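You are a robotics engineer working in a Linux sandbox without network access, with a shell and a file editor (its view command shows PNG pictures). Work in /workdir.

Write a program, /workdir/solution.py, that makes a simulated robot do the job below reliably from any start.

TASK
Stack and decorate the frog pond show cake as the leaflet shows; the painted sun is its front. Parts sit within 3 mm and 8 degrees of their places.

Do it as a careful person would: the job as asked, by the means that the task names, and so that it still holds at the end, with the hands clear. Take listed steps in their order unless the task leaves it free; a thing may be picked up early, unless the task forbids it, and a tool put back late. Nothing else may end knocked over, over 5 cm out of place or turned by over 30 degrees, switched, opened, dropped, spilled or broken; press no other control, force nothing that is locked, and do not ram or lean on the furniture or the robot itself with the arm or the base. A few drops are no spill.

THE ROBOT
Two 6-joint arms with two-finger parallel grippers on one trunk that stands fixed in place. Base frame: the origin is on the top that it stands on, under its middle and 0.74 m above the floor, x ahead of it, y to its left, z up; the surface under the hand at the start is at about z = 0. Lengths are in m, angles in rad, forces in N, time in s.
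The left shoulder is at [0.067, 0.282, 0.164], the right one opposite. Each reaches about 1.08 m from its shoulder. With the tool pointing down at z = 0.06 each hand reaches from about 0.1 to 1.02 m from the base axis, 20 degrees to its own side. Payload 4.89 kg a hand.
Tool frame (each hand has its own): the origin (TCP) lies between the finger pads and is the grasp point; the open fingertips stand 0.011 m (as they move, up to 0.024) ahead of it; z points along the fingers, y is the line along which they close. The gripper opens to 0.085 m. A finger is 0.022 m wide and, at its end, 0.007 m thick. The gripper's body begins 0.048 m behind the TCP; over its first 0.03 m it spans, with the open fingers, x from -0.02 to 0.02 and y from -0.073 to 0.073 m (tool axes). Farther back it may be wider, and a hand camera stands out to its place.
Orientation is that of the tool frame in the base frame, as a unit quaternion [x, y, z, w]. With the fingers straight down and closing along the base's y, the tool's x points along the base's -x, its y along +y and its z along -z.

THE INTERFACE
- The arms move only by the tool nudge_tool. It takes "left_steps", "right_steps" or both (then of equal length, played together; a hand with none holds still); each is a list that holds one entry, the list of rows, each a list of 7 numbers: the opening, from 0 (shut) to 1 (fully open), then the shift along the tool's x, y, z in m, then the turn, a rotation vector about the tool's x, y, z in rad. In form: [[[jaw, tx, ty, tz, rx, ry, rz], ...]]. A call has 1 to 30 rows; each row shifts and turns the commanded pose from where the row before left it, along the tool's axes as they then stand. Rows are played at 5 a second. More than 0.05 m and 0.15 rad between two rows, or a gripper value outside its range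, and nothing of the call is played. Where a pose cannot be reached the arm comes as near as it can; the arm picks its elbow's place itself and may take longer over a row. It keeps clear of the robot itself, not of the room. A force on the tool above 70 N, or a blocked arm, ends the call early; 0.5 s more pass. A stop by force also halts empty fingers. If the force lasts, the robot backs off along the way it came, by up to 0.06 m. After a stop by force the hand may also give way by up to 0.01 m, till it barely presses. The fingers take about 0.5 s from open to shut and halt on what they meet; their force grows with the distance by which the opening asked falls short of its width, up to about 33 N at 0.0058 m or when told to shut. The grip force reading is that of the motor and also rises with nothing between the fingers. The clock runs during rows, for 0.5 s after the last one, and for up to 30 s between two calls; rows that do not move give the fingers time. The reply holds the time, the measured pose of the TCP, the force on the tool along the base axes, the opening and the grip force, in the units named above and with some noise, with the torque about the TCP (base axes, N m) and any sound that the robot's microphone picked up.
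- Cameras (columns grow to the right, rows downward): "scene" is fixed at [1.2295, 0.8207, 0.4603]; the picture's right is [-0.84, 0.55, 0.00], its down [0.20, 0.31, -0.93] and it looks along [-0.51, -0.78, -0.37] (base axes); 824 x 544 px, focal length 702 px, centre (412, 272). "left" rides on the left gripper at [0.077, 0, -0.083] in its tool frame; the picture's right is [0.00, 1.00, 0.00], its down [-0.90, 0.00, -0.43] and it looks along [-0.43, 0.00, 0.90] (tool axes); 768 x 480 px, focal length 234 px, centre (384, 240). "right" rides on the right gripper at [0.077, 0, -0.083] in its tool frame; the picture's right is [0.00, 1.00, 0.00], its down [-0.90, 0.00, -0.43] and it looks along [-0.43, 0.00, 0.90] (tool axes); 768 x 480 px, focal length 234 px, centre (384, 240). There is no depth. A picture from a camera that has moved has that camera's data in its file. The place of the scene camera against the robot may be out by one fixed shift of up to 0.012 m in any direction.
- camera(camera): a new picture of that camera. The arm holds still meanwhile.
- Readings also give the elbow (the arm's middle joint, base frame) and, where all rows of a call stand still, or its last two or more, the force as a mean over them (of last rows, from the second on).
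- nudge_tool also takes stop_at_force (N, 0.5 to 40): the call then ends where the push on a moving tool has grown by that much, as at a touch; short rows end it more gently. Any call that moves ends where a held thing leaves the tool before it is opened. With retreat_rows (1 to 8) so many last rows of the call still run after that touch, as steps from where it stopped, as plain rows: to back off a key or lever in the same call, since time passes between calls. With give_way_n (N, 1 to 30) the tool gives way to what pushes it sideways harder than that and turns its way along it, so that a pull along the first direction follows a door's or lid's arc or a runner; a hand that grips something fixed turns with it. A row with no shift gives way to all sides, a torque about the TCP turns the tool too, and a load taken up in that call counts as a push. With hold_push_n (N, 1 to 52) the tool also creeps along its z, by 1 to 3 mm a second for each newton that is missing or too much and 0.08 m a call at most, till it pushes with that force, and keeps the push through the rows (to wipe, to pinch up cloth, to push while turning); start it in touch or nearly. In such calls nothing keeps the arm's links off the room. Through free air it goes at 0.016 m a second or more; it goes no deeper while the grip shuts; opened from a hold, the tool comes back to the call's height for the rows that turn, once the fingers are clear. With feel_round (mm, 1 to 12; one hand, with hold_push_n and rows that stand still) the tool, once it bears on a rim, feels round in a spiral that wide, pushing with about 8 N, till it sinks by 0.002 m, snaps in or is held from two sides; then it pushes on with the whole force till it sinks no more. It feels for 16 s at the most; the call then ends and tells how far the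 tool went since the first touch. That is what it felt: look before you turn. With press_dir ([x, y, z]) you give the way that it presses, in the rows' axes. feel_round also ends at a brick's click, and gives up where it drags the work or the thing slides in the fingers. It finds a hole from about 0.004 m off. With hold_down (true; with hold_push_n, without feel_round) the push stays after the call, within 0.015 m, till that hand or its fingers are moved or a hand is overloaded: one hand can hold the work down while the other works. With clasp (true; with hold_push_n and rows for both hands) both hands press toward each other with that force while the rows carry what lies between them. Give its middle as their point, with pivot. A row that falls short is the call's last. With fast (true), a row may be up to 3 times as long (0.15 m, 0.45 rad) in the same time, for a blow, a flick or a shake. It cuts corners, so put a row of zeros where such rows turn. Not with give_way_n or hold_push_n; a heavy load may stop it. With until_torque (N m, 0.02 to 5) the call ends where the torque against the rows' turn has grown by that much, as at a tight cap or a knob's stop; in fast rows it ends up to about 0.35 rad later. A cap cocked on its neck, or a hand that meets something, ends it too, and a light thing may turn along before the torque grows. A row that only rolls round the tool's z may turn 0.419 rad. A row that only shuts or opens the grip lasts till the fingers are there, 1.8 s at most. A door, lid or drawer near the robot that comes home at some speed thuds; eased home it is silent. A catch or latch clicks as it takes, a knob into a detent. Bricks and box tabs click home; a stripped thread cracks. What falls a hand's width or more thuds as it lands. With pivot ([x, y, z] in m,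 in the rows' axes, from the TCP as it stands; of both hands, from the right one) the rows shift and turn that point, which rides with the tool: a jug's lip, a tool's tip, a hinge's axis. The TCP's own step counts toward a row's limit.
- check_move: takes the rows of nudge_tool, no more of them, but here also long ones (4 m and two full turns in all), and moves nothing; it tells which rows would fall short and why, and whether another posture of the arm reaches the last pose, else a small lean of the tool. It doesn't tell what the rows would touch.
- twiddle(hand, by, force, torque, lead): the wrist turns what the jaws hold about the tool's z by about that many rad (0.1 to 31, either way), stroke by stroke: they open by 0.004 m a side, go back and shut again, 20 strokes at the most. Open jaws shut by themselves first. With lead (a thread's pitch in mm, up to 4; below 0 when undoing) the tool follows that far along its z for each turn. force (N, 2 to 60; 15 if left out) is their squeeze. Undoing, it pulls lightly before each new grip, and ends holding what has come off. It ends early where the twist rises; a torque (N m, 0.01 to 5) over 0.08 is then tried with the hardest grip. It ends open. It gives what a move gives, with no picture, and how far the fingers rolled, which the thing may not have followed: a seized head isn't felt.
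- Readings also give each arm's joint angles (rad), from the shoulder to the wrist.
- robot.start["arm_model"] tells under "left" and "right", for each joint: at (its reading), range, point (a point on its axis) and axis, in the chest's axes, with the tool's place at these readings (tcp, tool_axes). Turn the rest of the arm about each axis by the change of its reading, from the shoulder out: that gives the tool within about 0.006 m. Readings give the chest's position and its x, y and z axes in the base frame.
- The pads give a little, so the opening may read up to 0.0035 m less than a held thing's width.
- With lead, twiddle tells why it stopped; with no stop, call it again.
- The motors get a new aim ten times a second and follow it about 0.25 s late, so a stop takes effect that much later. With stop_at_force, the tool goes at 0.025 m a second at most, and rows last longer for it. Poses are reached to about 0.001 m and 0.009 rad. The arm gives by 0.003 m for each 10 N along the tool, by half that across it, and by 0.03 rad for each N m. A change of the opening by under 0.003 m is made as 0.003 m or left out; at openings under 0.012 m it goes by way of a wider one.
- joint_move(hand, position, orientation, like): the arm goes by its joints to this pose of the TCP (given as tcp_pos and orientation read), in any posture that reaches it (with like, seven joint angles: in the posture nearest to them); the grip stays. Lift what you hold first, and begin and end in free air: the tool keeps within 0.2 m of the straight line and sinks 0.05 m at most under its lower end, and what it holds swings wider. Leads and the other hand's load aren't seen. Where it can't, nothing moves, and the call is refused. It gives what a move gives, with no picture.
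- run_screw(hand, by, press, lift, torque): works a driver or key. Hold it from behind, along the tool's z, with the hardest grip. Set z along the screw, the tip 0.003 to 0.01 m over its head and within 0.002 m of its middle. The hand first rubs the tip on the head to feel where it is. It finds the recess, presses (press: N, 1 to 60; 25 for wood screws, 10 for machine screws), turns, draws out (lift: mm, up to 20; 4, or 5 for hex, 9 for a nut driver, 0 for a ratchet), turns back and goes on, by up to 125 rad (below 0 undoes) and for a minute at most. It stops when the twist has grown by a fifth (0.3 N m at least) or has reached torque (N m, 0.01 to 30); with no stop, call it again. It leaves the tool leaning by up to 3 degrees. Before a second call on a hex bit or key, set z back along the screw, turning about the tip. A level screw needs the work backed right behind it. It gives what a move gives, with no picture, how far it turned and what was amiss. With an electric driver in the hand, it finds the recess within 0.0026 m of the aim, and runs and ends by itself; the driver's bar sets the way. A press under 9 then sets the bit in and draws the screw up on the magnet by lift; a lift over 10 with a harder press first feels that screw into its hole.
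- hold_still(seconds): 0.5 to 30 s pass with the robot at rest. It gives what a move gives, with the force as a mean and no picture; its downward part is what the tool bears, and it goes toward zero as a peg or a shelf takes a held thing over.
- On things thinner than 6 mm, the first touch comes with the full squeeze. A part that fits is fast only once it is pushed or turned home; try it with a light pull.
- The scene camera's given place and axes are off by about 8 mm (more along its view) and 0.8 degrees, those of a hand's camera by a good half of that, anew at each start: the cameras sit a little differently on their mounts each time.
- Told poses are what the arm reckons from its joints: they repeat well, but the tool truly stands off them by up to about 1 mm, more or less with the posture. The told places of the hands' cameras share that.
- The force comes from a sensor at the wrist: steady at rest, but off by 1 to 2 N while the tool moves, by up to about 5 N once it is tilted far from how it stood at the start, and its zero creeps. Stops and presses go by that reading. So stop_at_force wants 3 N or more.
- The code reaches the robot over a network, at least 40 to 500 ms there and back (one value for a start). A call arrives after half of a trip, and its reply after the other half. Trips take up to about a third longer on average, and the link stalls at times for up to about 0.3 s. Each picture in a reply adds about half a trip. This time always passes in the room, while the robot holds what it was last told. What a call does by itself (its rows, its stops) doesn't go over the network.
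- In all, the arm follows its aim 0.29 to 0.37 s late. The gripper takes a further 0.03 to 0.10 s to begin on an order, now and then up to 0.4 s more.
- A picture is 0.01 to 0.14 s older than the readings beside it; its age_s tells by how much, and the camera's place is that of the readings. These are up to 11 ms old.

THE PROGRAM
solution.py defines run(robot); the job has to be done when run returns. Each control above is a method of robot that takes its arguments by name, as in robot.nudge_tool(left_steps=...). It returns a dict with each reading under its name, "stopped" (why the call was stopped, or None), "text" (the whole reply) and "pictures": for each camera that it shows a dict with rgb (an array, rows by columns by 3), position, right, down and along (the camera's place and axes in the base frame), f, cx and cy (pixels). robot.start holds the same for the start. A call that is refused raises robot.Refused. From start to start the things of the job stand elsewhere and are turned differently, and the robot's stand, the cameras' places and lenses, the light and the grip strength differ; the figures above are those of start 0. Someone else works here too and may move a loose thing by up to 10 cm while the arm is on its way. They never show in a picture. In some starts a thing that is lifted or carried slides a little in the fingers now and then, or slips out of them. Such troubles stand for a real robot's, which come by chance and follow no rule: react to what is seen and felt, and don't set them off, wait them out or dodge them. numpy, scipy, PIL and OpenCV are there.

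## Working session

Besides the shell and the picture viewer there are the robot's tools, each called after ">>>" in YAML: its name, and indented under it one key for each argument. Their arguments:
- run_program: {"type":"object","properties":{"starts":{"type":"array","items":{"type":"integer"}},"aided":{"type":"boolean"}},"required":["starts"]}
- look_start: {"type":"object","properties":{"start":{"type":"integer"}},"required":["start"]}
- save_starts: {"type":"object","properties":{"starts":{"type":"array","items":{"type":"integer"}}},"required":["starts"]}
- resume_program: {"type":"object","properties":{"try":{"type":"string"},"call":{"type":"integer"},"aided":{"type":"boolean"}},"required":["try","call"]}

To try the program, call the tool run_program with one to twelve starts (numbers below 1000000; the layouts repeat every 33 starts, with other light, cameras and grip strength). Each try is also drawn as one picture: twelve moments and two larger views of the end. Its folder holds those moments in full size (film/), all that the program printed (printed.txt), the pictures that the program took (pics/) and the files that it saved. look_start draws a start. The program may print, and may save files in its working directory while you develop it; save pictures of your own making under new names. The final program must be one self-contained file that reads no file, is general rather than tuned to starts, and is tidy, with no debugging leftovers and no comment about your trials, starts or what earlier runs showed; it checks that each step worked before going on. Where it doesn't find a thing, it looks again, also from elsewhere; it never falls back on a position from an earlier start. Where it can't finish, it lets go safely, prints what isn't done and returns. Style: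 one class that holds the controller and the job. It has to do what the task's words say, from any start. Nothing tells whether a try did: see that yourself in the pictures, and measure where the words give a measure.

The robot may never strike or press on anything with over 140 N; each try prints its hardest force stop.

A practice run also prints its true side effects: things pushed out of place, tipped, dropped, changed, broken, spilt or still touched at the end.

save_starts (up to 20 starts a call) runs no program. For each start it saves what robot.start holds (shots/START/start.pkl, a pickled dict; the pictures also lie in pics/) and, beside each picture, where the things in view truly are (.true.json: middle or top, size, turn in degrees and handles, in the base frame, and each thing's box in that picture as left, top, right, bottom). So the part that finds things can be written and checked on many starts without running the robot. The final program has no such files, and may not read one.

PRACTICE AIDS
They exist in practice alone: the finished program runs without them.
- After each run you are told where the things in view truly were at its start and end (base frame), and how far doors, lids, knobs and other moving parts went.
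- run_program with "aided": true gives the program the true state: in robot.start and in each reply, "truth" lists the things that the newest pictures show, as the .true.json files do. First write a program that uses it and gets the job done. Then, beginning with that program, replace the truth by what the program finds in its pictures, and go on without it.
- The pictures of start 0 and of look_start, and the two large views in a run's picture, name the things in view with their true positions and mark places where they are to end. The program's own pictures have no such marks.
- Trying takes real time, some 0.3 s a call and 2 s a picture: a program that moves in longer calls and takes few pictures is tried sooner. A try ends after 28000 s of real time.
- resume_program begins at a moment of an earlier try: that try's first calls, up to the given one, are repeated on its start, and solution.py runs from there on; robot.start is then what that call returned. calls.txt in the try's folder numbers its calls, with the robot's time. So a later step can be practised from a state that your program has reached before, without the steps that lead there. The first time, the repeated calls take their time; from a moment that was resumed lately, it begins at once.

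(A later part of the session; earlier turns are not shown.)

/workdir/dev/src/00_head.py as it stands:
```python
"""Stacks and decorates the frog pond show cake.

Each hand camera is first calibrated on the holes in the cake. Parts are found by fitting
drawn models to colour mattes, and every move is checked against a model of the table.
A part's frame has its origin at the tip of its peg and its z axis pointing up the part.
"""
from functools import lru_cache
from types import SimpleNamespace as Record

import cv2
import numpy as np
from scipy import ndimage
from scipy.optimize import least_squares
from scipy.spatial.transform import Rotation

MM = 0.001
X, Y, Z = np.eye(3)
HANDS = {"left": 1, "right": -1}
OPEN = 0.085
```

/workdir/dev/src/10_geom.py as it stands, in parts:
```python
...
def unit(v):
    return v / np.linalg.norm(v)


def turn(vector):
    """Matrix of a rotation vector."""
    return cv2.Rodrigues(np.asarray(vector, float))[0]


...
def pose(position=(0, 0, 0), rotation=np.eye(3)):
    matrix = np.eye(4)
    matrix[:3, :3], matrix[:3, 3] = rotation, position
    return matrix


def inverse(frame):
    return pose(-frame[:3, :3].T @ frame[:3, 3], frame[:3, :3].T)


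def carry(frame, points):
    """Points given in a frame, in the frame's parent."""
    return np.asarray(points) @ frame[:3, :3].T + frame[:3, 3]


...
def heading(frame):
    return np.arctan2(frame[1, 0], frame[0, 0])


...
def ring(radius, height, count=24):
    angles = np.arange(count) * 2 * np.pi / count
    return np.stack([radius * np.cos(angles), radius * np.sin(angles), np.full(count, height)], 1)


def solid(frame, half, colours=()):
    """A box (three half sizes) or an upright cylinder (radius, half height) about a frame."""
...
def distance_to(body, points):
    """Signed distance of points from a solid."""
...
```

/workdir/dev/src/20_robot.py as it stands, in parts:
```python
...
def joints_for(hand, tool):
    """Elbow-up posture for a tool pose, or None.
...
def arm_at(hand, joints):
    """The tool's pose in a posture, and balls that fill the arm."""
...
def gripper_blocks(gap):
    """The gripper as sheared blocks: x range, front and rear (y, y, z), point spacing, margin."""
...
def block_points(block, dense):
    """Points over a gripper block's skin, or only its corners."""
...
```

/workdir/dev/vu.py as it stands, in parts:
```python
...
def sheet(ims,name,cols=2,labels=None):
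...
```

```bash
cd /workdir/dev; cat > src/30_models.py <<'E'
# ---------------------------------------------------------------- the things of the job

# A colour is a box in (log red/green, log blue/green, brightness), each taken against the
# table's pink, with the softness of its edges.
COLOURS = {
    "green": ((-9, -0.28), (-9, -0.22), (0.0, 9), 0.20),
    "magenta": ((0.17, 9), (-0.03, 9), (0.2, 9), 0.12),
    "white": ((-0.42, -0.055), (-0.13, 0.14), (0.0, 9), 0.06),
    "brown": ((0.24, 9), (-9, -0.10), (0.1, 0.7), 0.14),
    "yellow": ((-0.26, -0.02), (-9, -0.28), (0.4, 9), 0.05),
    "rose": ((0.075, 9), (-0.01, 9), (0.0, 9), 0.05),
    "pond": ((-9, -0.24), (-9, 9), (0.3, 9), 0.05),
    "wood": ((-0.06, 0.16), (-9, -0.17), (0.4, 9), 0.03),
    "table": ((-0.07, 0.09), (-0.07, 0.07), (0.3, 9), 0.02),
}
ALL_COLOURS = tuple(COLOURS)


def holes_round(radius, degrees, bore):
    return [(radius * np.cos(np.radians(d)), radius * np.sin(np.radians(d)), bore) for d in degrees]


# The cake's frame lies in its top, with y toward the bank and the sun at -y.
CAKE_TOP, CAKE_RADIUS = 0.082, 0.096
PILLAR_HOLES = holes_round(0.0396, (45, 135, 225, 315), 0.0062)
PAD_HOLES = holes_round(0.077, (0, 216, 288), 0.0032)
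LILY_HOLES = holes_round(0.077, (180, 252, 324), 0.0032)
BULRUSH_HOLES = holes_round(0.077, (90, 58, 122), 0.0032)
CAKE_HOLES = PILLAR_HOLES + PAD_HOLES + LILY_HOLES + BULRUSH_HOLES
CANDLE_HOLES = holes_round(0.040, (0, 90, 180, 270), 0.0032)
LEAFLET_SIZE, LEAFLET_LEAN = (0.42, 0.297), np.radians(25)
BOARDS = [
    Record(half=(0.119, 0.089), height=0.024,
           holes=[(x, y, 0.0032) for x in (-0.093, 0.031, 0.093) for y in (-0.062, 0, 0.062)]
           + [(-0.031, 0, 0.0062)]),
    Record(half=(0.104, 0.049), height=0.028,
           holes=[(x, y, 0.0062 if x < 0 else 0.0032)
                  for x in (-0.081, -0.027, 0.027, 0.081) for y in (-0.027, 0.027)])]


def turned(colour, *profile, share=1.0):
    """A convex turned shape from (radius, height) pairs in mm."""
    return np.vstack([ring(radius, height) for radius, height in profile]) * MM, colour, share


def egg(colour, middle, radii, share=1.0):
    """An ellipsoid, in mm."""
    ball = np.vstack([ring(np.cos(a), np.sin(a), 14) for a in np.linspace(-1.4, 1.4, 8)])
    return (ball * radii + middle) * MM, colour, share


def peg(radius, length):
    return turned("white", (radius * 0.6, 0), (radius, 3.5), (radius, length))


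def kind(name, colours, shapes, hull, **more):
    """A kind of part: its look, and its hull as cylinders (radius, from, to) in mm."""
    hull = np.array(hull) * MM
    points = np.vstack([shape[0] for shape in shapes])
    middle = Z * hull[:, 2].max() / 2
    return Record(name=name, colours=colours, shapes=shapes, hull=hull, points=points, middle=middle,
                  radius=np.linalg.norm(points - middle, axis=1).max(), height=hull[:, 2].max(),
                  **{"round": True, **more})


SUGAR = ("green", "magenta", "white")
PILLAR = kind(
    "pillar", ("white",),
    [peg(6, 18), turned("white", (10.5, 18), (10.5, 22)), turned("white", (7.5, 22), (7.5, 56)),
     turned("white", (9.8, 56), (9.8, 68))],
    [(6, 0, 18), (10.5, 18, 22), (7.5, 22, 56), (10, 56, 68)], seen_at=36 * MM, lying=90)
PAD = kind(
    "lily pad", SUGAR,
    [peg(3, 16), turned("green", (10, 16), (14.8, 18), (15.3, 27))],
    [(3, 0, 16), (15.5, 16, 28)], seen_at=22 * MM, lying=57)
LILY = kind(
    "water lily", SUGAR,
    [peg(3, 16), turned("green", (6.5, 16), (10.3, 21), (10, 22)),
     turned("magenta", (8, 22.5), (12.6, 25.5), (12.6, 27)),
     turned("magenta", (7, 27), (9, 33.5)), egg(None, (0, 0, 34), (3.2, 3.2, 0.5))],
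    [(3, 0, 16), (14, 16, 35)], seen_at=26 * MM, lying=65)
BULRUSH = kind(
    "bulrush", ("brown", "green"),
    [turned(None, (1.8, 0), (3, 3.5), (3, 16)), turned("green", (5.6, 16), (5.6, 18), (2.6, 24)),
     turned("green", (2.5, 24), (2.4, 52)), turned("brown", (3, 52), (6, 55), (6, 79), (3, 82)),
     turned("green", (1.2, 82), (0.7, 91))],
    [(3, 0, 16), (6, 16, 22), (3, 22, 52), (6, 52, 82), (1.5, 82, 91)], seen_at=67 * MM, lying=90)
CANDLE = kind(
    "candle", ("magenta",),
    [peg(3, 16), turned("white", (6.5, 16), (7, 20)), turned("magenta", (4.5, 20), (4.5, 57), (2, 59))],
    [(3, 0, 16), (7, 16, 21), (4.5, 21, 62)], seen_at=40 * MM, lying=92)
FROG = kind(
    "frog", SUGAR,
    [peg(6, 14), egg("green", (0, 2, 23), (15, 16, 11)), egg("green", (0, -5, 34), (13, 11, 8)),
     egg("green", (-7, -7, 43), (4.2, 4.2, 4.2)), egg("green", (7, -7, 43), (4.2, 4.2, 4.2)),
     egg("white", (-7, -9, 43.5), (3, 3, 3)), egg("white", (7, -9, 43.5), (3, 3, 3)),
     egg("green", (-13, 5, 17), (5, 9, 6)), egg("green", (13, 5, 17), (5, 9, 6)),
     egg("green", (-8, -13, 15), (4, 4, 3)), egg("green", (8, -13, 15), (4, 4, 3))],
    [(6, 0, 12), (19, 12, 34), (15, 34, 48)], seen_at=28 * MM, lying=75, round=False)
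MIDDLE_TIER = kind(
    "middle tier", ("yellow",),
    [turned("white", (56, 10), (56, 15)), turned("yellow", (50, 15), (50, 62), share=0.5),
     turned("white", (52, 62), (52, 64)), turned("yellow", (49, 64), (49, 65)),
     turned("white", (6, 65), (6, 93))],
    [(46, 0, 10), (56, 10, 18), (52, 18, 66), (6, 66, 93)], seen_at=60 * MM, lying=None)
SMALL_TIER = kind(
    "small tier", ("rose",),
    [turned("white", (26.5, 0), (26.5, 3)), turned("rose", (24.5, 3), (24.5, 42.5)),
     turned("white", (26, 42.5), (26, 44)), turned("rose", (23, 44), (23, 45))],
    [(26.5, 0, 46)], seen_at=34 * MM, lying=90)
STOCK = [(MIDDLE_TIER, 1), (SMALL_TIER, 1), (BULRUSH, 3), (CANDLE, 4), (PILLAR, 4),
         (LILY, 3), (PAD, 3), (FROG, 1)]


def hull_of(part_kind, frame):
    colours = {shape[1] for shape in part_kind.shapes if shape[1]}
    if colours & {"magenta", "rose"}:
        colours |= {"magenta", "rose"}
    return [solid(frame @ pose(Z * (low + high) / 2), (radius, (high - low) / 2), tuple(colours))
            for radius, low, high in part_kind.hull]


E
cat > src/40_vision.py <<'E'
# ---------------------------------------------------------------- pictures

def chroma_of(rgb):
    image = rgb.astype(np.float32) + 4
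    return np.dstack([np.log(image[..., 0] / image[..., 1]), np.log(image[..., 2] / image[..., 1]),
                      image[..., 1]])


def matte(colour, name):
    """How far each pixel is of a colour, from 0 to 1."""
    *limits, soft = COLOURS[name]
    result = np.ones(colour.shape[:-1], np.float32)
    for channel, (low, high) in enumerate(limits):
        inside = np.minimum(colour[..., channel] - low, high - colour[..., channel])
        result *= np.clip(inside / soft + 0.5, 0, 1)
    return result


def project(view, points):
    local = (points - view.frame[:3, 3]) @ view.frame[:3, :3]
    return view.centre + view.f * local[..., :2] / np.maximum(local[..., 2:], 0.01)


def sight(view, pixel):
    """The direction in which a pixel looks."""
    return unit(view.frame[:3, :3] @ np.append((pixel - view.centre) / view.f, 1))


def shows(view, point, border=6):
    u, v = np.round(project(view, point)).astype(int)
    rows, columns = view.free.shape
    return border <= u < columns - border and border <= v < rows - border and bool(view.free[v, u])


def paint(image, pixels, value):
    """Fill the convex hull of some pixel positions."""
    hull = cv2.convexHull((np.clip(pixels, -30000, 30000) * 8).round().astype(np.int32))
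    cv2.fillConvexPoly(image, hull, value, cv2.LINE_8, 3)


def plan_view(view, frame, half, step):
    """A view resampled on a frame's xy plane: colours, where they are valid, and the points."""
    xs, ys = (np.arange(-size, size + step / 2, step) for size in half)
    points = carry(frame, np.dstack([*np.meshgrid(xs, ys), np.zeros((len(ys), len(xs)))]))
    pixels = project(view, points).astype(np.float32)
    colour = cv2.remap(view.colour, pixels, None, cv2.INTER_LINEAR)
    return colour, cv2.remap(view.free, pixels, None, cv2.INTER_NEAREST) > 0, points


def opened(mask, size):
    disc = cv2.getStructuringElement(cv2.MORPH_ELLIPSE, (size, size))
    return cv2.morphologyEx(mask.astype(np.uint8), cv2.MORPH_OPEN, disc) > 0


def regions(mask):
    """The connected regions of a mask, largest first."""
    labels, count = ndimage.label(mask)
    sizes = np.bincount(labels.ravel(), minlength=count + 1)[1:]
    return (labels == 1 + index for index in np.argsort(-sizes))


def rectangle(points):
    """Least rectangle round points on a level: its frame, with x the long way, and half sizes."""
    (x, y), sizes, degrees = cv2.minAreaRect(points[:, :2].astype(np.float32) / MM)
    yaw = np.radians(degrees) + (np.pi / 2 if sizes[0] < sizes[1] else 0)
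    return pose((x * MM, y * MM, points[0, 2]), turn(Z * yaw)), np.sort(sizes)[::-1] * MM / 2


def find_hole(view, frame, hole, search):
    """The pixel at the middle of a dark hole that is expected in a frame's xy plane, or None."""
    x, y, bore = hole
    size, step = bore + search + 2 * MM, 0.3 * MM
    colour, valid, points = plan_view(view, frame @ pose((x, y, 0)), (size, size), step)
    bright = colour[..., 2]
    if not valid.all():
        return None
    ground = np.percentile(bright, 75)
    best = None
    for region in regions(bright < 0.66 * ground):
        share = region.sum() * step ** 2 / (np.pi * bore ** 2)
        if share < 0.45:
            break
        wide = cv2.dilate(region.astype(np.uint8), np.ones((9, 9))) > 0
        rim = (cv2.dilate(wide.astype(np.uint8), np.ones((3, 3))) > 0) & ~wide
        spread = np.linalg.eigvalsh(np.cov(np.argwhere(region).T))
        touches = region[[0, -1]].any() or region[:, [0, -1]].any()
        if share > 1.5 or touches or spread[1] > 1.5 * spread[0] or bright[rim].min() < 0.72 * ground:
            continue
        weight = wide * np.clip((0.84 - bright / np.median(bright[rim])) / 0.3, 0, 1)
        middle = np.tensordot(weight, points, 2) / weight.sum()
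        off = np.linalg.norm(middle - carry(frame, (x, y, 0)))
        if best is None or off < best[0]:
            best = off, middle
    return None if best is None else project(view, best[1])


def moved_level(frame, change):
    """A frame shifted by three numbers and turned about the vertical by a fourth."""
    return pose(frame[:3, 3] + change[:3], turn(Z * change[3]) @ frame[:3, :3])


def fit_holes(views, frame, holes, searches=(0.004, 0.002), mount=None):
    """Fit a level pattern of holes to views: its frame, the count of holes seen, the miss in px.

    With `mount`, the camera's error on its mount is fitted too, and the views take it.
    """
    miss, found = np.inf, []
    for search in searches:
        found = [(view, np.array([*hole[:2], 0]), find_hole(view, frame, hole, search))
                 for view in views for hole in holes]
        found = [item for item in found if item[2] is not None]
        if not found:
            break

        def misses(change, start=frame, seen=found):
            if mount is not None:
                for view in views:
                    view.frame = view.told @ mount @ pose(change[4:7], turn(change[7:]))
            trial = moved_level(start, change)
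            pixels = [project(view, carry(trial, point)) - pixel for view, point, pixel in seen]
            return np.concatenate(pixels + [change * 2])

        fit = least_squares(misses, np.zeros(4 if mount is None else 10), loss="cauchy",
                            f_scale=search / 0.004, x_scale=0.001)
        miss = np.percentile(np.abs(misses(fit.x)[:2 * len(found)]), 80)
        frame = moved_level(frame, fit.x)
        if mount is not None:
            mount = inverse(views[0].told) @ views[0].frame
    return frame, len(found), miss


def find_cake(view):
    """The cake's rough frame from the colours of its top, or None."""
    step = 0.003
    colour, valid, points = plan_view(view, pose((0.75, 0, CAKE_TOP)), (0.4, 0.45), step)
    top = (matte(colour, "pond") > 0.5) & valid
    size = 2 * int(0.09 / step) + 1
    disc = cv2.getStructuringElement(cv2.MORPH_ELLIPSE, (size, size)).astype(np.float32)
    cover = cv2.filter2D(top.astype(np.float32), -1, disc / disc.sum(), borderType=cv2.BORDER_CONSTANT)
    if cover.max() < 0.5:
        return None
    middle = points[np.unravel_index(cover.argmax(), cover.shape)]
    inside = np.linalg.norm(points - middle, axis=-1) < CAKE_RADIUS
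    bank = opened(top & inside & (colour[..., 1] < -0.17) & (colour[..., 0] > -0.5), 3)
    if not bank.any():
        return None
    back = points[next(regions(bank))].mean(0) - middle
    return pose(middle, turn(Z * (np.arctan2(back[1], back[0]) - np.pi / 2)))


def table_plan(views, name, height=0.0, step=0.003):
    """Where views show a colour on a level, where they show anything, and the points."""
    votes = seen = 0
    for view in views:
        colour, valid, points = plan_view(view, pose((0.7, 0, height)), (0.55, 0.9), step)
        votes, seen = votes + valid * matte(colour, name), seen + valid
    return votes / np.maximum(seen, 1), seen > 0, points


def find_table(views):
    """The table's frame, with x along it toward the left, and its half sizes; or None."""
    share, _, points = table_plan(views, "table")
    region = next(regions(opened(share > 0.4, 5)), None)
    if region is None:
        return None
    frame, half = rectangle(points[region])
    return (frame if frame[1, 0] > 0 else frame @ pose(rotation=turn(Z * np.pi))), half


def find_leaflet(view, table, cake):
    """The frame at the middle of the leaflet's foot, with x toward the reader; or None."""
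    colour, valid, points = plan_view(view, pose(cake[:3, 3] * (1, 1, 0) - 0.27 * X), (0.16, 0.4), 0.002)
    on_table = np.abs(carry(inverse(table.frame), points)[..., 0]) < table.half[0] - 0.02
    off_cake = np.linalg.norm((points - cake[:3, 3])[..., :2], axis=-1) > 0.135
    paper = valid & on_table & off_cake & (matte(colour, "table") < 0.5)
    plain = ndimage.binary_fill_holes(paper & (np.abs(colour[..., 1]) < 0.2))
    region = next(regions(opened(plain, 5)), None)
    if region is None:
        return None
    columns = np.flatnonzero(region.any(1))
    front = np.array([points[row, np.flatnonzero(region[row])[-1], :2] for row in columns])
    best = np.zeros(len(front), bool)
    for first in range(0, len(front) - 60, 8):
        along = unit(front[first + 60] - front[first])
        near = np.abs((front - front[first]) @ (along[1], -along[0])) < 0.003
        best = max(best, near, key=np.sum)
    if best.sum() < 100:
        return None
    foot = front[best]
    slope, offset = np.polyfit(foot[:, 1], foot[:, 0], 1)
    if abs(np.ptp(foot[:, 1]) * np.hypot(1, slope) - LEAFLET_SIZE[0]) > 0.03:
        return None
    y = (foot[:, 1].min() + foot[:, 1].max()) / 2
    return pose((offset + slope * y, y, 0), turn(-Z * np.arctan(slope)))


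def find_board(views, board):
    """The frame in the top of a wooden board, or None."""
    share, _, points = table_plan(views, "wood", board.height)
    for region in regions(opened(ndimage.binary_closing(share > 0.5, iterations=2), 5)):
        frame, half = rectangle(points[region])
        if np.abs(half - board.half).max() < 0.015:
            fits = [fit_holes(views, frame @ pose(rotation=turn(Z * yaw)), board.holes, (0.008, 0.003))
                    for yaw in (0, np.pi)]
            fitted, count, miss = max(fits, key=lambda fit: fit[1])
            return fitted if count >= 4 and miss < 1 else frame
    return None


E
cat > mkview.py <<'E'
from core import *
def tint_of(rgb):
    c=chroma_of(cv2.blur(rgb,(5,5)))[::3,::3].reshape(-1,3)
    c=c[(c[:,0]>0.08)&(c[:,0]<0.4)&(abs(c[:,1])<0.18)&(c[:,2]>90)]
    return np.median(c,0)
def mk(P,tint=None):
    R=np.stack([P['right'],P['down'],P['along']],1);U,_,V=np.linalg.svd(R);T=pose(P['position'],U@V)
    t=tint_of(P['rgb']);c=chroma_of(P['rgb']);c[...,:2]-=t[:2];c[...,2]/=t[2]
    v=Record(hand=P.get('hand'),told=T,frame=T,f=P['f'],centre=np.array([P['cx'],P['cy']])-.5,colour=c,rgb=P['rgb'],free=np.ones(c.shape[:2],np.uint8))
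    if 'state' in P and P['hand']!='scene':
        st=P['state'];h=P['hand'];tool=pose(st[h+'_tcp_pos'],Rotation.from_quat(st[h+'_orientation']).as_matrix())
        for b in gripper_blocks(st[h+'_finger_gap']): paint(v.free,project(v,carry(tool,block_points(b,False))),0)
        v.free=cv2.erode(v.free,np.ones((5,5)));v.tool=tool
    return v
E
cat src/00_head.py src/10_geom.py src/20_robot.py src/30_models.py src/40_vision.py > core.py
cat > t1.py <<'E'
from mkview import *
import pickle,time,re
from vu import sheet
np.set_printoptions(precision=4,suppress=True)
F=pickle.load(open('fixed.pkl','rb'))
blocks={1:[('right',[0.6818,0.0714,0.1809],[-0.236,0.964,-0.025,-0.118])],3:[('left',[0.8126,0.0357,0.1728],[-0.075,0.994,0.011,-0.08]),('right',[0.7856,0.0632,0.1797],[-0.673,0.739,-0.012,-0.026])],10:[('left',[0.8547,0.1005,0.1912],[-0.274,0.961,0.007,-0.04])],11:[('left',[0.8119,0.0376,0.1783],[-0.124,0.99,0.013,-0.072]),('right',[0.7799,0.0633,0.1902],[-0.696,0.717,-0.008,-0.019])],13:[('left',[0.8049,0.0787,0.195],[0.128,0.986,0.018,-0.106])],28:[('right',[0.7434,0.0892,0.179],[-0.569,0.82,-0.016,-0.053])]}
for s,L in F.items():
    t=time.time();V=[mk(P) for P in L]
    S=pickle.load(open(f'../shots/{s}/start.pkl','rb'))['pictures']['scene'];ks=find_cake(mk(S))
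    k=find_cake(V[0]);k2,n,miss=fit_holes([V[0]],k,CAKE_HOLES,(0.008,0.003))
    print(s,'scene',ks[:2,3],np.degrees(heading(ks)).round(),'cake',k[:2,3],np.degrees(heading(k)).round(1),k2[:3,3],np.degrees(heading(k2)).round(1),n,round(miss,2))
    T,half=find_table([V[0],V[9]]);tab=Record(frame=T,half=half);print('  table',T[:2,3],np.degrees(heading(T)).round(1),half,'wall',carry(T,(-half[0],0,0))[:2])
    for v in(V[0],V[9]):
        lf=find_leaflet(v,tab,k2);print('  leaf',None if lf is None else (lf[:2,3],np.degrees(heading(lf)).round(1)))
        if lf is not None: LF=lf
    for b,vs in zip(BOARDS,([V[0],*V[5:9]],[V[9],*V[14:18]])):
        f=find_board(vs,b);print('  board',f[:3,3],np.degrees(heading(f)).round(1),fit_holes(vs,f,b.holes)[1:])
    sh=solid(LF@pose(rotation=turn(-Y*LEAFLET_LEAN))@pose((-.002,0,.1485)),(.002,.21,.1485))
    for h,p,q in blocks.get(s,[]):
        j=joints_for(h,pose(p,Rotation.from_quat(q).as_matrix()))
        if j is None: print('  noik');continue
        b=arm_at(h,j)[1];d=distance_to(sh,b[:,:3])-b[:,3];print('  BLOCK',h,j[:3],d.min().round(4),d.argmin())
    print('  t',round(time.time()-t,1))
v=V[15];im=v.rgb.copy();im[v.free==0]//=2;im[v.free==0]+=np.uint8([100,0,0]);sheet([im],'a',1)
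E
python3 t1.py
```

```text
Traceback (most recent call last):
  File "/workdir/dev/t1.py", line 10, in <module>
    k=find_cake(V[0]);k2,n,miss=fit_holes([V[0]],k,CAKE_HOLES,(0.008,0.003))
                                ~~~~~~~~~^^^^^^^^^^^^^^^^^^^^^^^^^^^^^^^^^^^
  File "/workdir/dev/core.py", line 476, in fit_holes
    found = [(view, np.array([*hole[:2], 0]), find_hole(view, frame, hole, search))
                                              ~~~~~~~~~^^^^^^^^^^^^^^^^^^^^^^^^^^^
  File "/workdir/dev/core.py", line 440, in find_hole
    colour, valid, points = plan_view(view, frame @ pose((x, y, 0)), (size, size), step)
                                            ~~~~~~^~~~~~~~~~~~~~~~~
ValueError: matmul: Input operand 0 does not have enough dimensions (has 0, gufunc core with signature (n?,k),(k,m?)->(n?,m?) requires 1)
```

```bash
cd /workdir; ls; ls dev dev/src; wc -l dev/src/*; cat dev/src/00_head.py dev/src/10_geom.py dev/src/20_robot.py
```

```text
dev
pics
runs
shots
solution.py
start0
v
dev:
ba.py
calL0.npy
core.py
e1.py
e2.py
fixed.pkl
kin.py
meas.py
mkview.py
src
t1.py
vu.py
xlib.py

dev/src:
00_head.py
10_geom.py
20_robot.py
30_models.py
40_vision.py
   20 dev/src/00_head.py
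  120 dev/src/10_geom.py
  105 dev/src/20_robot.py
  122 dev/src/30_models.py
  209 dev/src/40_vision.py
  576 total
"""Stacks and decorates the frog pond show cake.

Each hand camera is first calibrated on the holes in the cake. Parts are found by fitting
drawn models to colour mattes, and every move is checked against a model of the table.
A part's frame has its origin at the tip of its peg and its z axis pointing up the part.
"""
from functools import lru_cache
from types import SimpleNamespace as Record

import cv2
import numpy as np
from scipy import ndimage
from scipy.optimize import least_squares
from scipy.spatial.transform import Rotation

MM = 0.001
X, Y, Z = np.eye(3)
HANDS = {"left": 1, "right": -1}
OPEN = 0.085

# ---------------------------------------------------------------- geometry

def unit(v):
    return v / np.linalg.norm(v)


def turn(vector):
    """Matrix of a rotation vector."""
    return cv2.Rodrigues(np.asarray(vector, float))[0]


def turn_of(matrix):
    """Rotation vector of a matrix."""
    return Rotation.from_matrix(matrix).as_rotvec()


def angle_between(u, v):
    return np.arctan2(np.linalg.norm(np.cross(u, v)), u @ v)


def swing(u, v):
    """The least rotation that takes direction u to direction v."""
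    axis = np.cross(u, v)
    if np.linalg.norm(axis) < 1e-9:
        axis = np.cross(u, X if abs(u[0]) < 0.9 else Y)
    return turn(unit(axis) * angle_between(u, v))


def pose(position=(0, 0, 0), rotation=np.eye(3)):
    matrix = np.eye(4)
    matrix[:3, :3], matrix[:3, 3] = rotation, position
    return matrix


def inverse(frame):
    return pose(-frame[:3, :3].T @ frame[:3, 3], frame[:3, :3].T)


def carry(frame, points):
    """Points given in a frame, in the frame's parent."""
    return np.asarray(points) @ frame[:3, :3].T + frame[:3, 3]


def shifted(frame, shift):
    return pose(frame[:3, 3] + shift, frame[:3, :3])


def backed(frame, distance):
    """A tool pose drawn back along its own axis."""
    return shifted(frame, -distance * frame[:3, 2])


def heading(frame):
    return np.arctan2(frame[1, 0], frame[0, 0])


def level(angle):
    """The level direction at this angle from x."""
    return np.array([np.cos(angle), np.sin(angle), 0.0])


def pointing_down(yaw):
    return turn(Z * yaw) @ np.diag([-1.0, 1.0, -1.0])


def line(start, end, step=0.045, turn_step=0.135):
    """Poses on the straight way from one pose to another, without the first."""
    spin = turn_of(start[:3, :3].T @ end[:3, :3])
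    way = end[:3, 3] - start[:3, 3]
    count = 1 + int(max(np.linalg.norm(way) / step, np.linalg.norm(spin) / turn_step))
    return [pose(start[:3, 3] + way * t, start[:3, :3] @ turn(spin * t))
            for t in np.arange(1, count + 1) / count]


def ring(radius, height, count=24):
    angles = np.arange(count) * 2 * np.pi / count
    return np.stack([radius * np.cos(angles), radius * np.sin(angles), np.full(count, height)], 1)


def solid(frame, half, colours=()):
    """A box (three half sizes) or an upright cylinder (radius, half height) about a frame."""
    half = np.array(half, float)
    if len(half) == 2:
        corners = np.vstack([ring(half[0], -half[1]), ring(half[0], half[1])])
    else:
        corners = half * (2 * np.indices((2, 2, 2)).reshape(3, -1).T - 1)
    return Record(frame=frame, half=half, colours=colours, corners=carry(frame, corners),
                  reach=np.linalg.norm(half))


def distance_to(body, points):
    """Signed distance of points from a solid."""
    local = (points - body.frame[:3, 3]) @ body.frame[:3, :3]
    if len(body.half) == 2:
        local = np.stack([np.hypot(local[..., 0], local[..., 1]), local[..., 2]], -1)
    out = np.abs(local) - body.half
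    return np.linalg.norm(np.maximum(out, 0), axis=-1) + np.minimum(out.max(-1), 0)


def clearance(balls, bodies, cap=0.03):
    """Least distance of balls (x, y, z, radius) from solids, up to a cap."""
    points, radii = balls[:, :3], balls[:, 3]
    low, high = points.min(0), points.max(0)
    margin = cap + radii.max()
    least = cap
    for body in bodies:
        middle = body.frame[:3, 3]
        if np.linalg.norm(middle - np.clip(middle, low, high)) < body.reach + margin:
            least = min(least, (distance_to(body, points) - radii).min())
    return least


def balls_at(frame, balls):
    return np.column_stack([carry(frame, balls[:, :3]), balls[:, 3]])


def chain(start, end, radius, count):
    return np.column_stack([np.linspace(start, end, count), np.full(count, radius)])


# ---------------------------------------------------------------- the arms' shape

SHOULDER = np.array([0.06, 0.42, 0.164])
UPPER_ARM, FOREARM, WRIST_SIDE, WRIST_LINK, TOOL_LENGTH = 0.425, 0.392, 0.134, 0.1, 0.242
CAMERA_IN_TOOL = np.array([0.077, 0.0, -0.083])


def joints_for(hand, tool):
    """Elbow-up posture for a tool pose, or None.

    It is given as the arm's bearing, the upper arm's lean, the elbow's bend,
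    the wrist's pitch, its turn to the side and its roll.
    """
    side, along = HANDS[hand], tool[:3, 2]
    wrist = tool[:3, 3] - TOOL_LENGTH * along - SHOULDER * (1, side, 1)
    radius = np.hypot(wrist[0], wrist[1])
    if radius < 0.25:
        return None
    bearing = np.arctan2(wrist[1], wrist[0]) + side * np.arcsin(WRIST_SIDE / radius)
    ahead, across = level(bearing), level(bearing + np.pi / 2)
    sideways = np.arcsin(np.clip(along @ across, -1, 1))
    pitch = np.arctan2(-along @ ahead, -along[2])
    link = ahead * np.cos(pitch) - Z * np.sin(pitch)
    out, up = (wrist - WRIST_LINK * link) @ ahead, (wrist - WRIST_LINK * link)[2]
    cosine = (out ** 2 + up ** 2 - UPPER_ARM ** 2 - FOREARM ** 2) / (2 * UPPER_ARM * FOREARM)
    if not -0.9 < cosine < 0.985:
        return None
    bend = np.arccos(cosine)
    lean = np.arctan2(out, up) - np.arctan2(FOREARM * np.sin(bend), UPPER_ARM + FOREARM * cosine)
    roll = np.arctan2(tool[:3, 1] @ link, -tool[:3, 0] @ link)
    joints = np.array([bearing, lean, bend, pitch, sideways, roll])
    return joints if within_limits(joints) else None


def within_limits(joints):
    _, lean, bend, pitch, sideways, roll = joints
    return abs(roll) < 2.88 and abs(sideways) < 1.3 and -0.3 < lean + bend - pitch < 3.9


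def arm_at(hand, joints):
    """The tool's pose in a posture, and balls that fill the arm."""
    bearing, lean, bend, pitch, sideways, roll = joints
    side = HANDS[hand]
    ahead, across = level(bearing), level(bearing + np.pi / 2)
    inward = -side * across
    shoulder = SHOULDER * (1, side, 1)
    elbow = shoulder + UPPER_ARM * (ahead * np.sin(lean) + Z * np.cos(lean))
    cuff = elbow + FOREARM * (ahead * np.sin(lean + bend) + Z * np.cos(lean + bend))
    link = ahead * np.cos(pitch) - Z * np.sin(pitch)
    along = np.cos(sideways) * (-Z * np.cos(pitch) - ahead * np.sin(pitch)) + np.sin(sideways) * across
    knuckle = cuff + WRIST_SIDE * inward
    wrist = knuckle + WRIST_LINK * link
    across_tool = np.cross(link, along)
    x_axis = -link * np.cos(roll) + across_tool * np.sin(roll)
    tool = pose(wrist + TOOL_LENGTH * along, np.column_stack([x_axis, np.cross(along, x_axis), along]))
    balls = np.vstack([
        chain(shoulder + 0.138 * inward, elbow + 0.138 * inward, 0.052, 22),
        chain(elbow + 0.027 * inward, elbow + 0.147 * inward, 0.058, 5),
        chain(elbow + 0.007 * inward, cuff + 0.007 * inward, 0.042, 14),
        chain(cuff - 0.013 * inward, knuckle, 0.043, 6),
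        chain(knuckle - 0.015 * link, wrist, 0.043, 5),
        chain(wrist - 0.02 * along, wrist + 0.115 * along, 0.043, 7)])
    return tool, balls


def tip_reach(gap):
    """How far the fingertips stand ahead of the TCP at an opening."""
    return np.sqrt(0.0575 ** 2 - (gap / 2 - 0.0057) ** 2) - 0.033


def gripper_blocks(gap):
    """The gripper as sheared blocks: x range, front and rear (y, y, z), point spacing, margin."""
    inner, tip = gap / 2 / MM, tip_reach(gap) / MM
    crank = np.array([62, -np.interp(gap, (0, 0.035, OPEN), (64, 73, 88))])
    fingers = [
        ((-11, 11), (inner, inner + 7.5, tip), (inner, inner + 7.5, tip - 37), 5, 0),
        ((-9, 9), (inner + 7.5, inner + 12, tip - 6), (inner + 7.5, inner + 13, tip - 37), 6, 0),
        ((-14, 14), (inner, inner + 14, tip - 37), (inner, inner + 32, tip - 46), 7, 1),
        ((-17, 17), (inner, inner + 32, tip - 46), (7, crank[0] + 6, crank[1]), 10, 1)]
    blocks = fingers + [(x, (-a[0], -a[1], a[2]), (-b[0], -b[1], b[2]), step, margin)
                        for x, a, b, step, margin in fingers]
    return blocks + [
        ((-20, 20), (-24, 24, -48), (-44, 44, -90), 14, 1),
        ((-30, 30), (-30, 30, -100), (-30, 30, -125), 20, 4),
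        ((-57, -33), (-19, 19, -83), (-19, 19, -125), 14, 3),
        ((62, 94), (-14, 14, -84), (-14, 14, -116), 16, 3)]


def block_points(block, dense):
    """Points over a gripper block's skin, or only its corners."""
    x, front, rear, step, _ = block
    sizes = x[1] - x[0], max(abs(front[1] - front[0]), abs(rear[1] - rear[0])), front[2] - rear[2]
    counts = [2 + int(size / step - 0.01) if dense else 2 for size in sizes]
    share = np.indices(counts).reshape(3, -1).T / (np.array(counts) - 1)
    u, v, w = share[np.any(share % 1 == 0, axis=1)].T
    near, far, depth = np.outer(front, 1 - w) + np.outer(rear, w)
    return np.column_stack([x[0] + u * (x[1] - x[0]), near + v * (far - near), depth]) * MM


@lru_cache(maxsize=None)
def gripper_balls(gap_mm):
    parts = [(block_points(block, True), block[4] * MM) for block in gripper_blocks(gap_mm * MM)]
    return np.vstack([np.column_stack([points, np.full(len(points), margin)]) for points, margin in parts])
```

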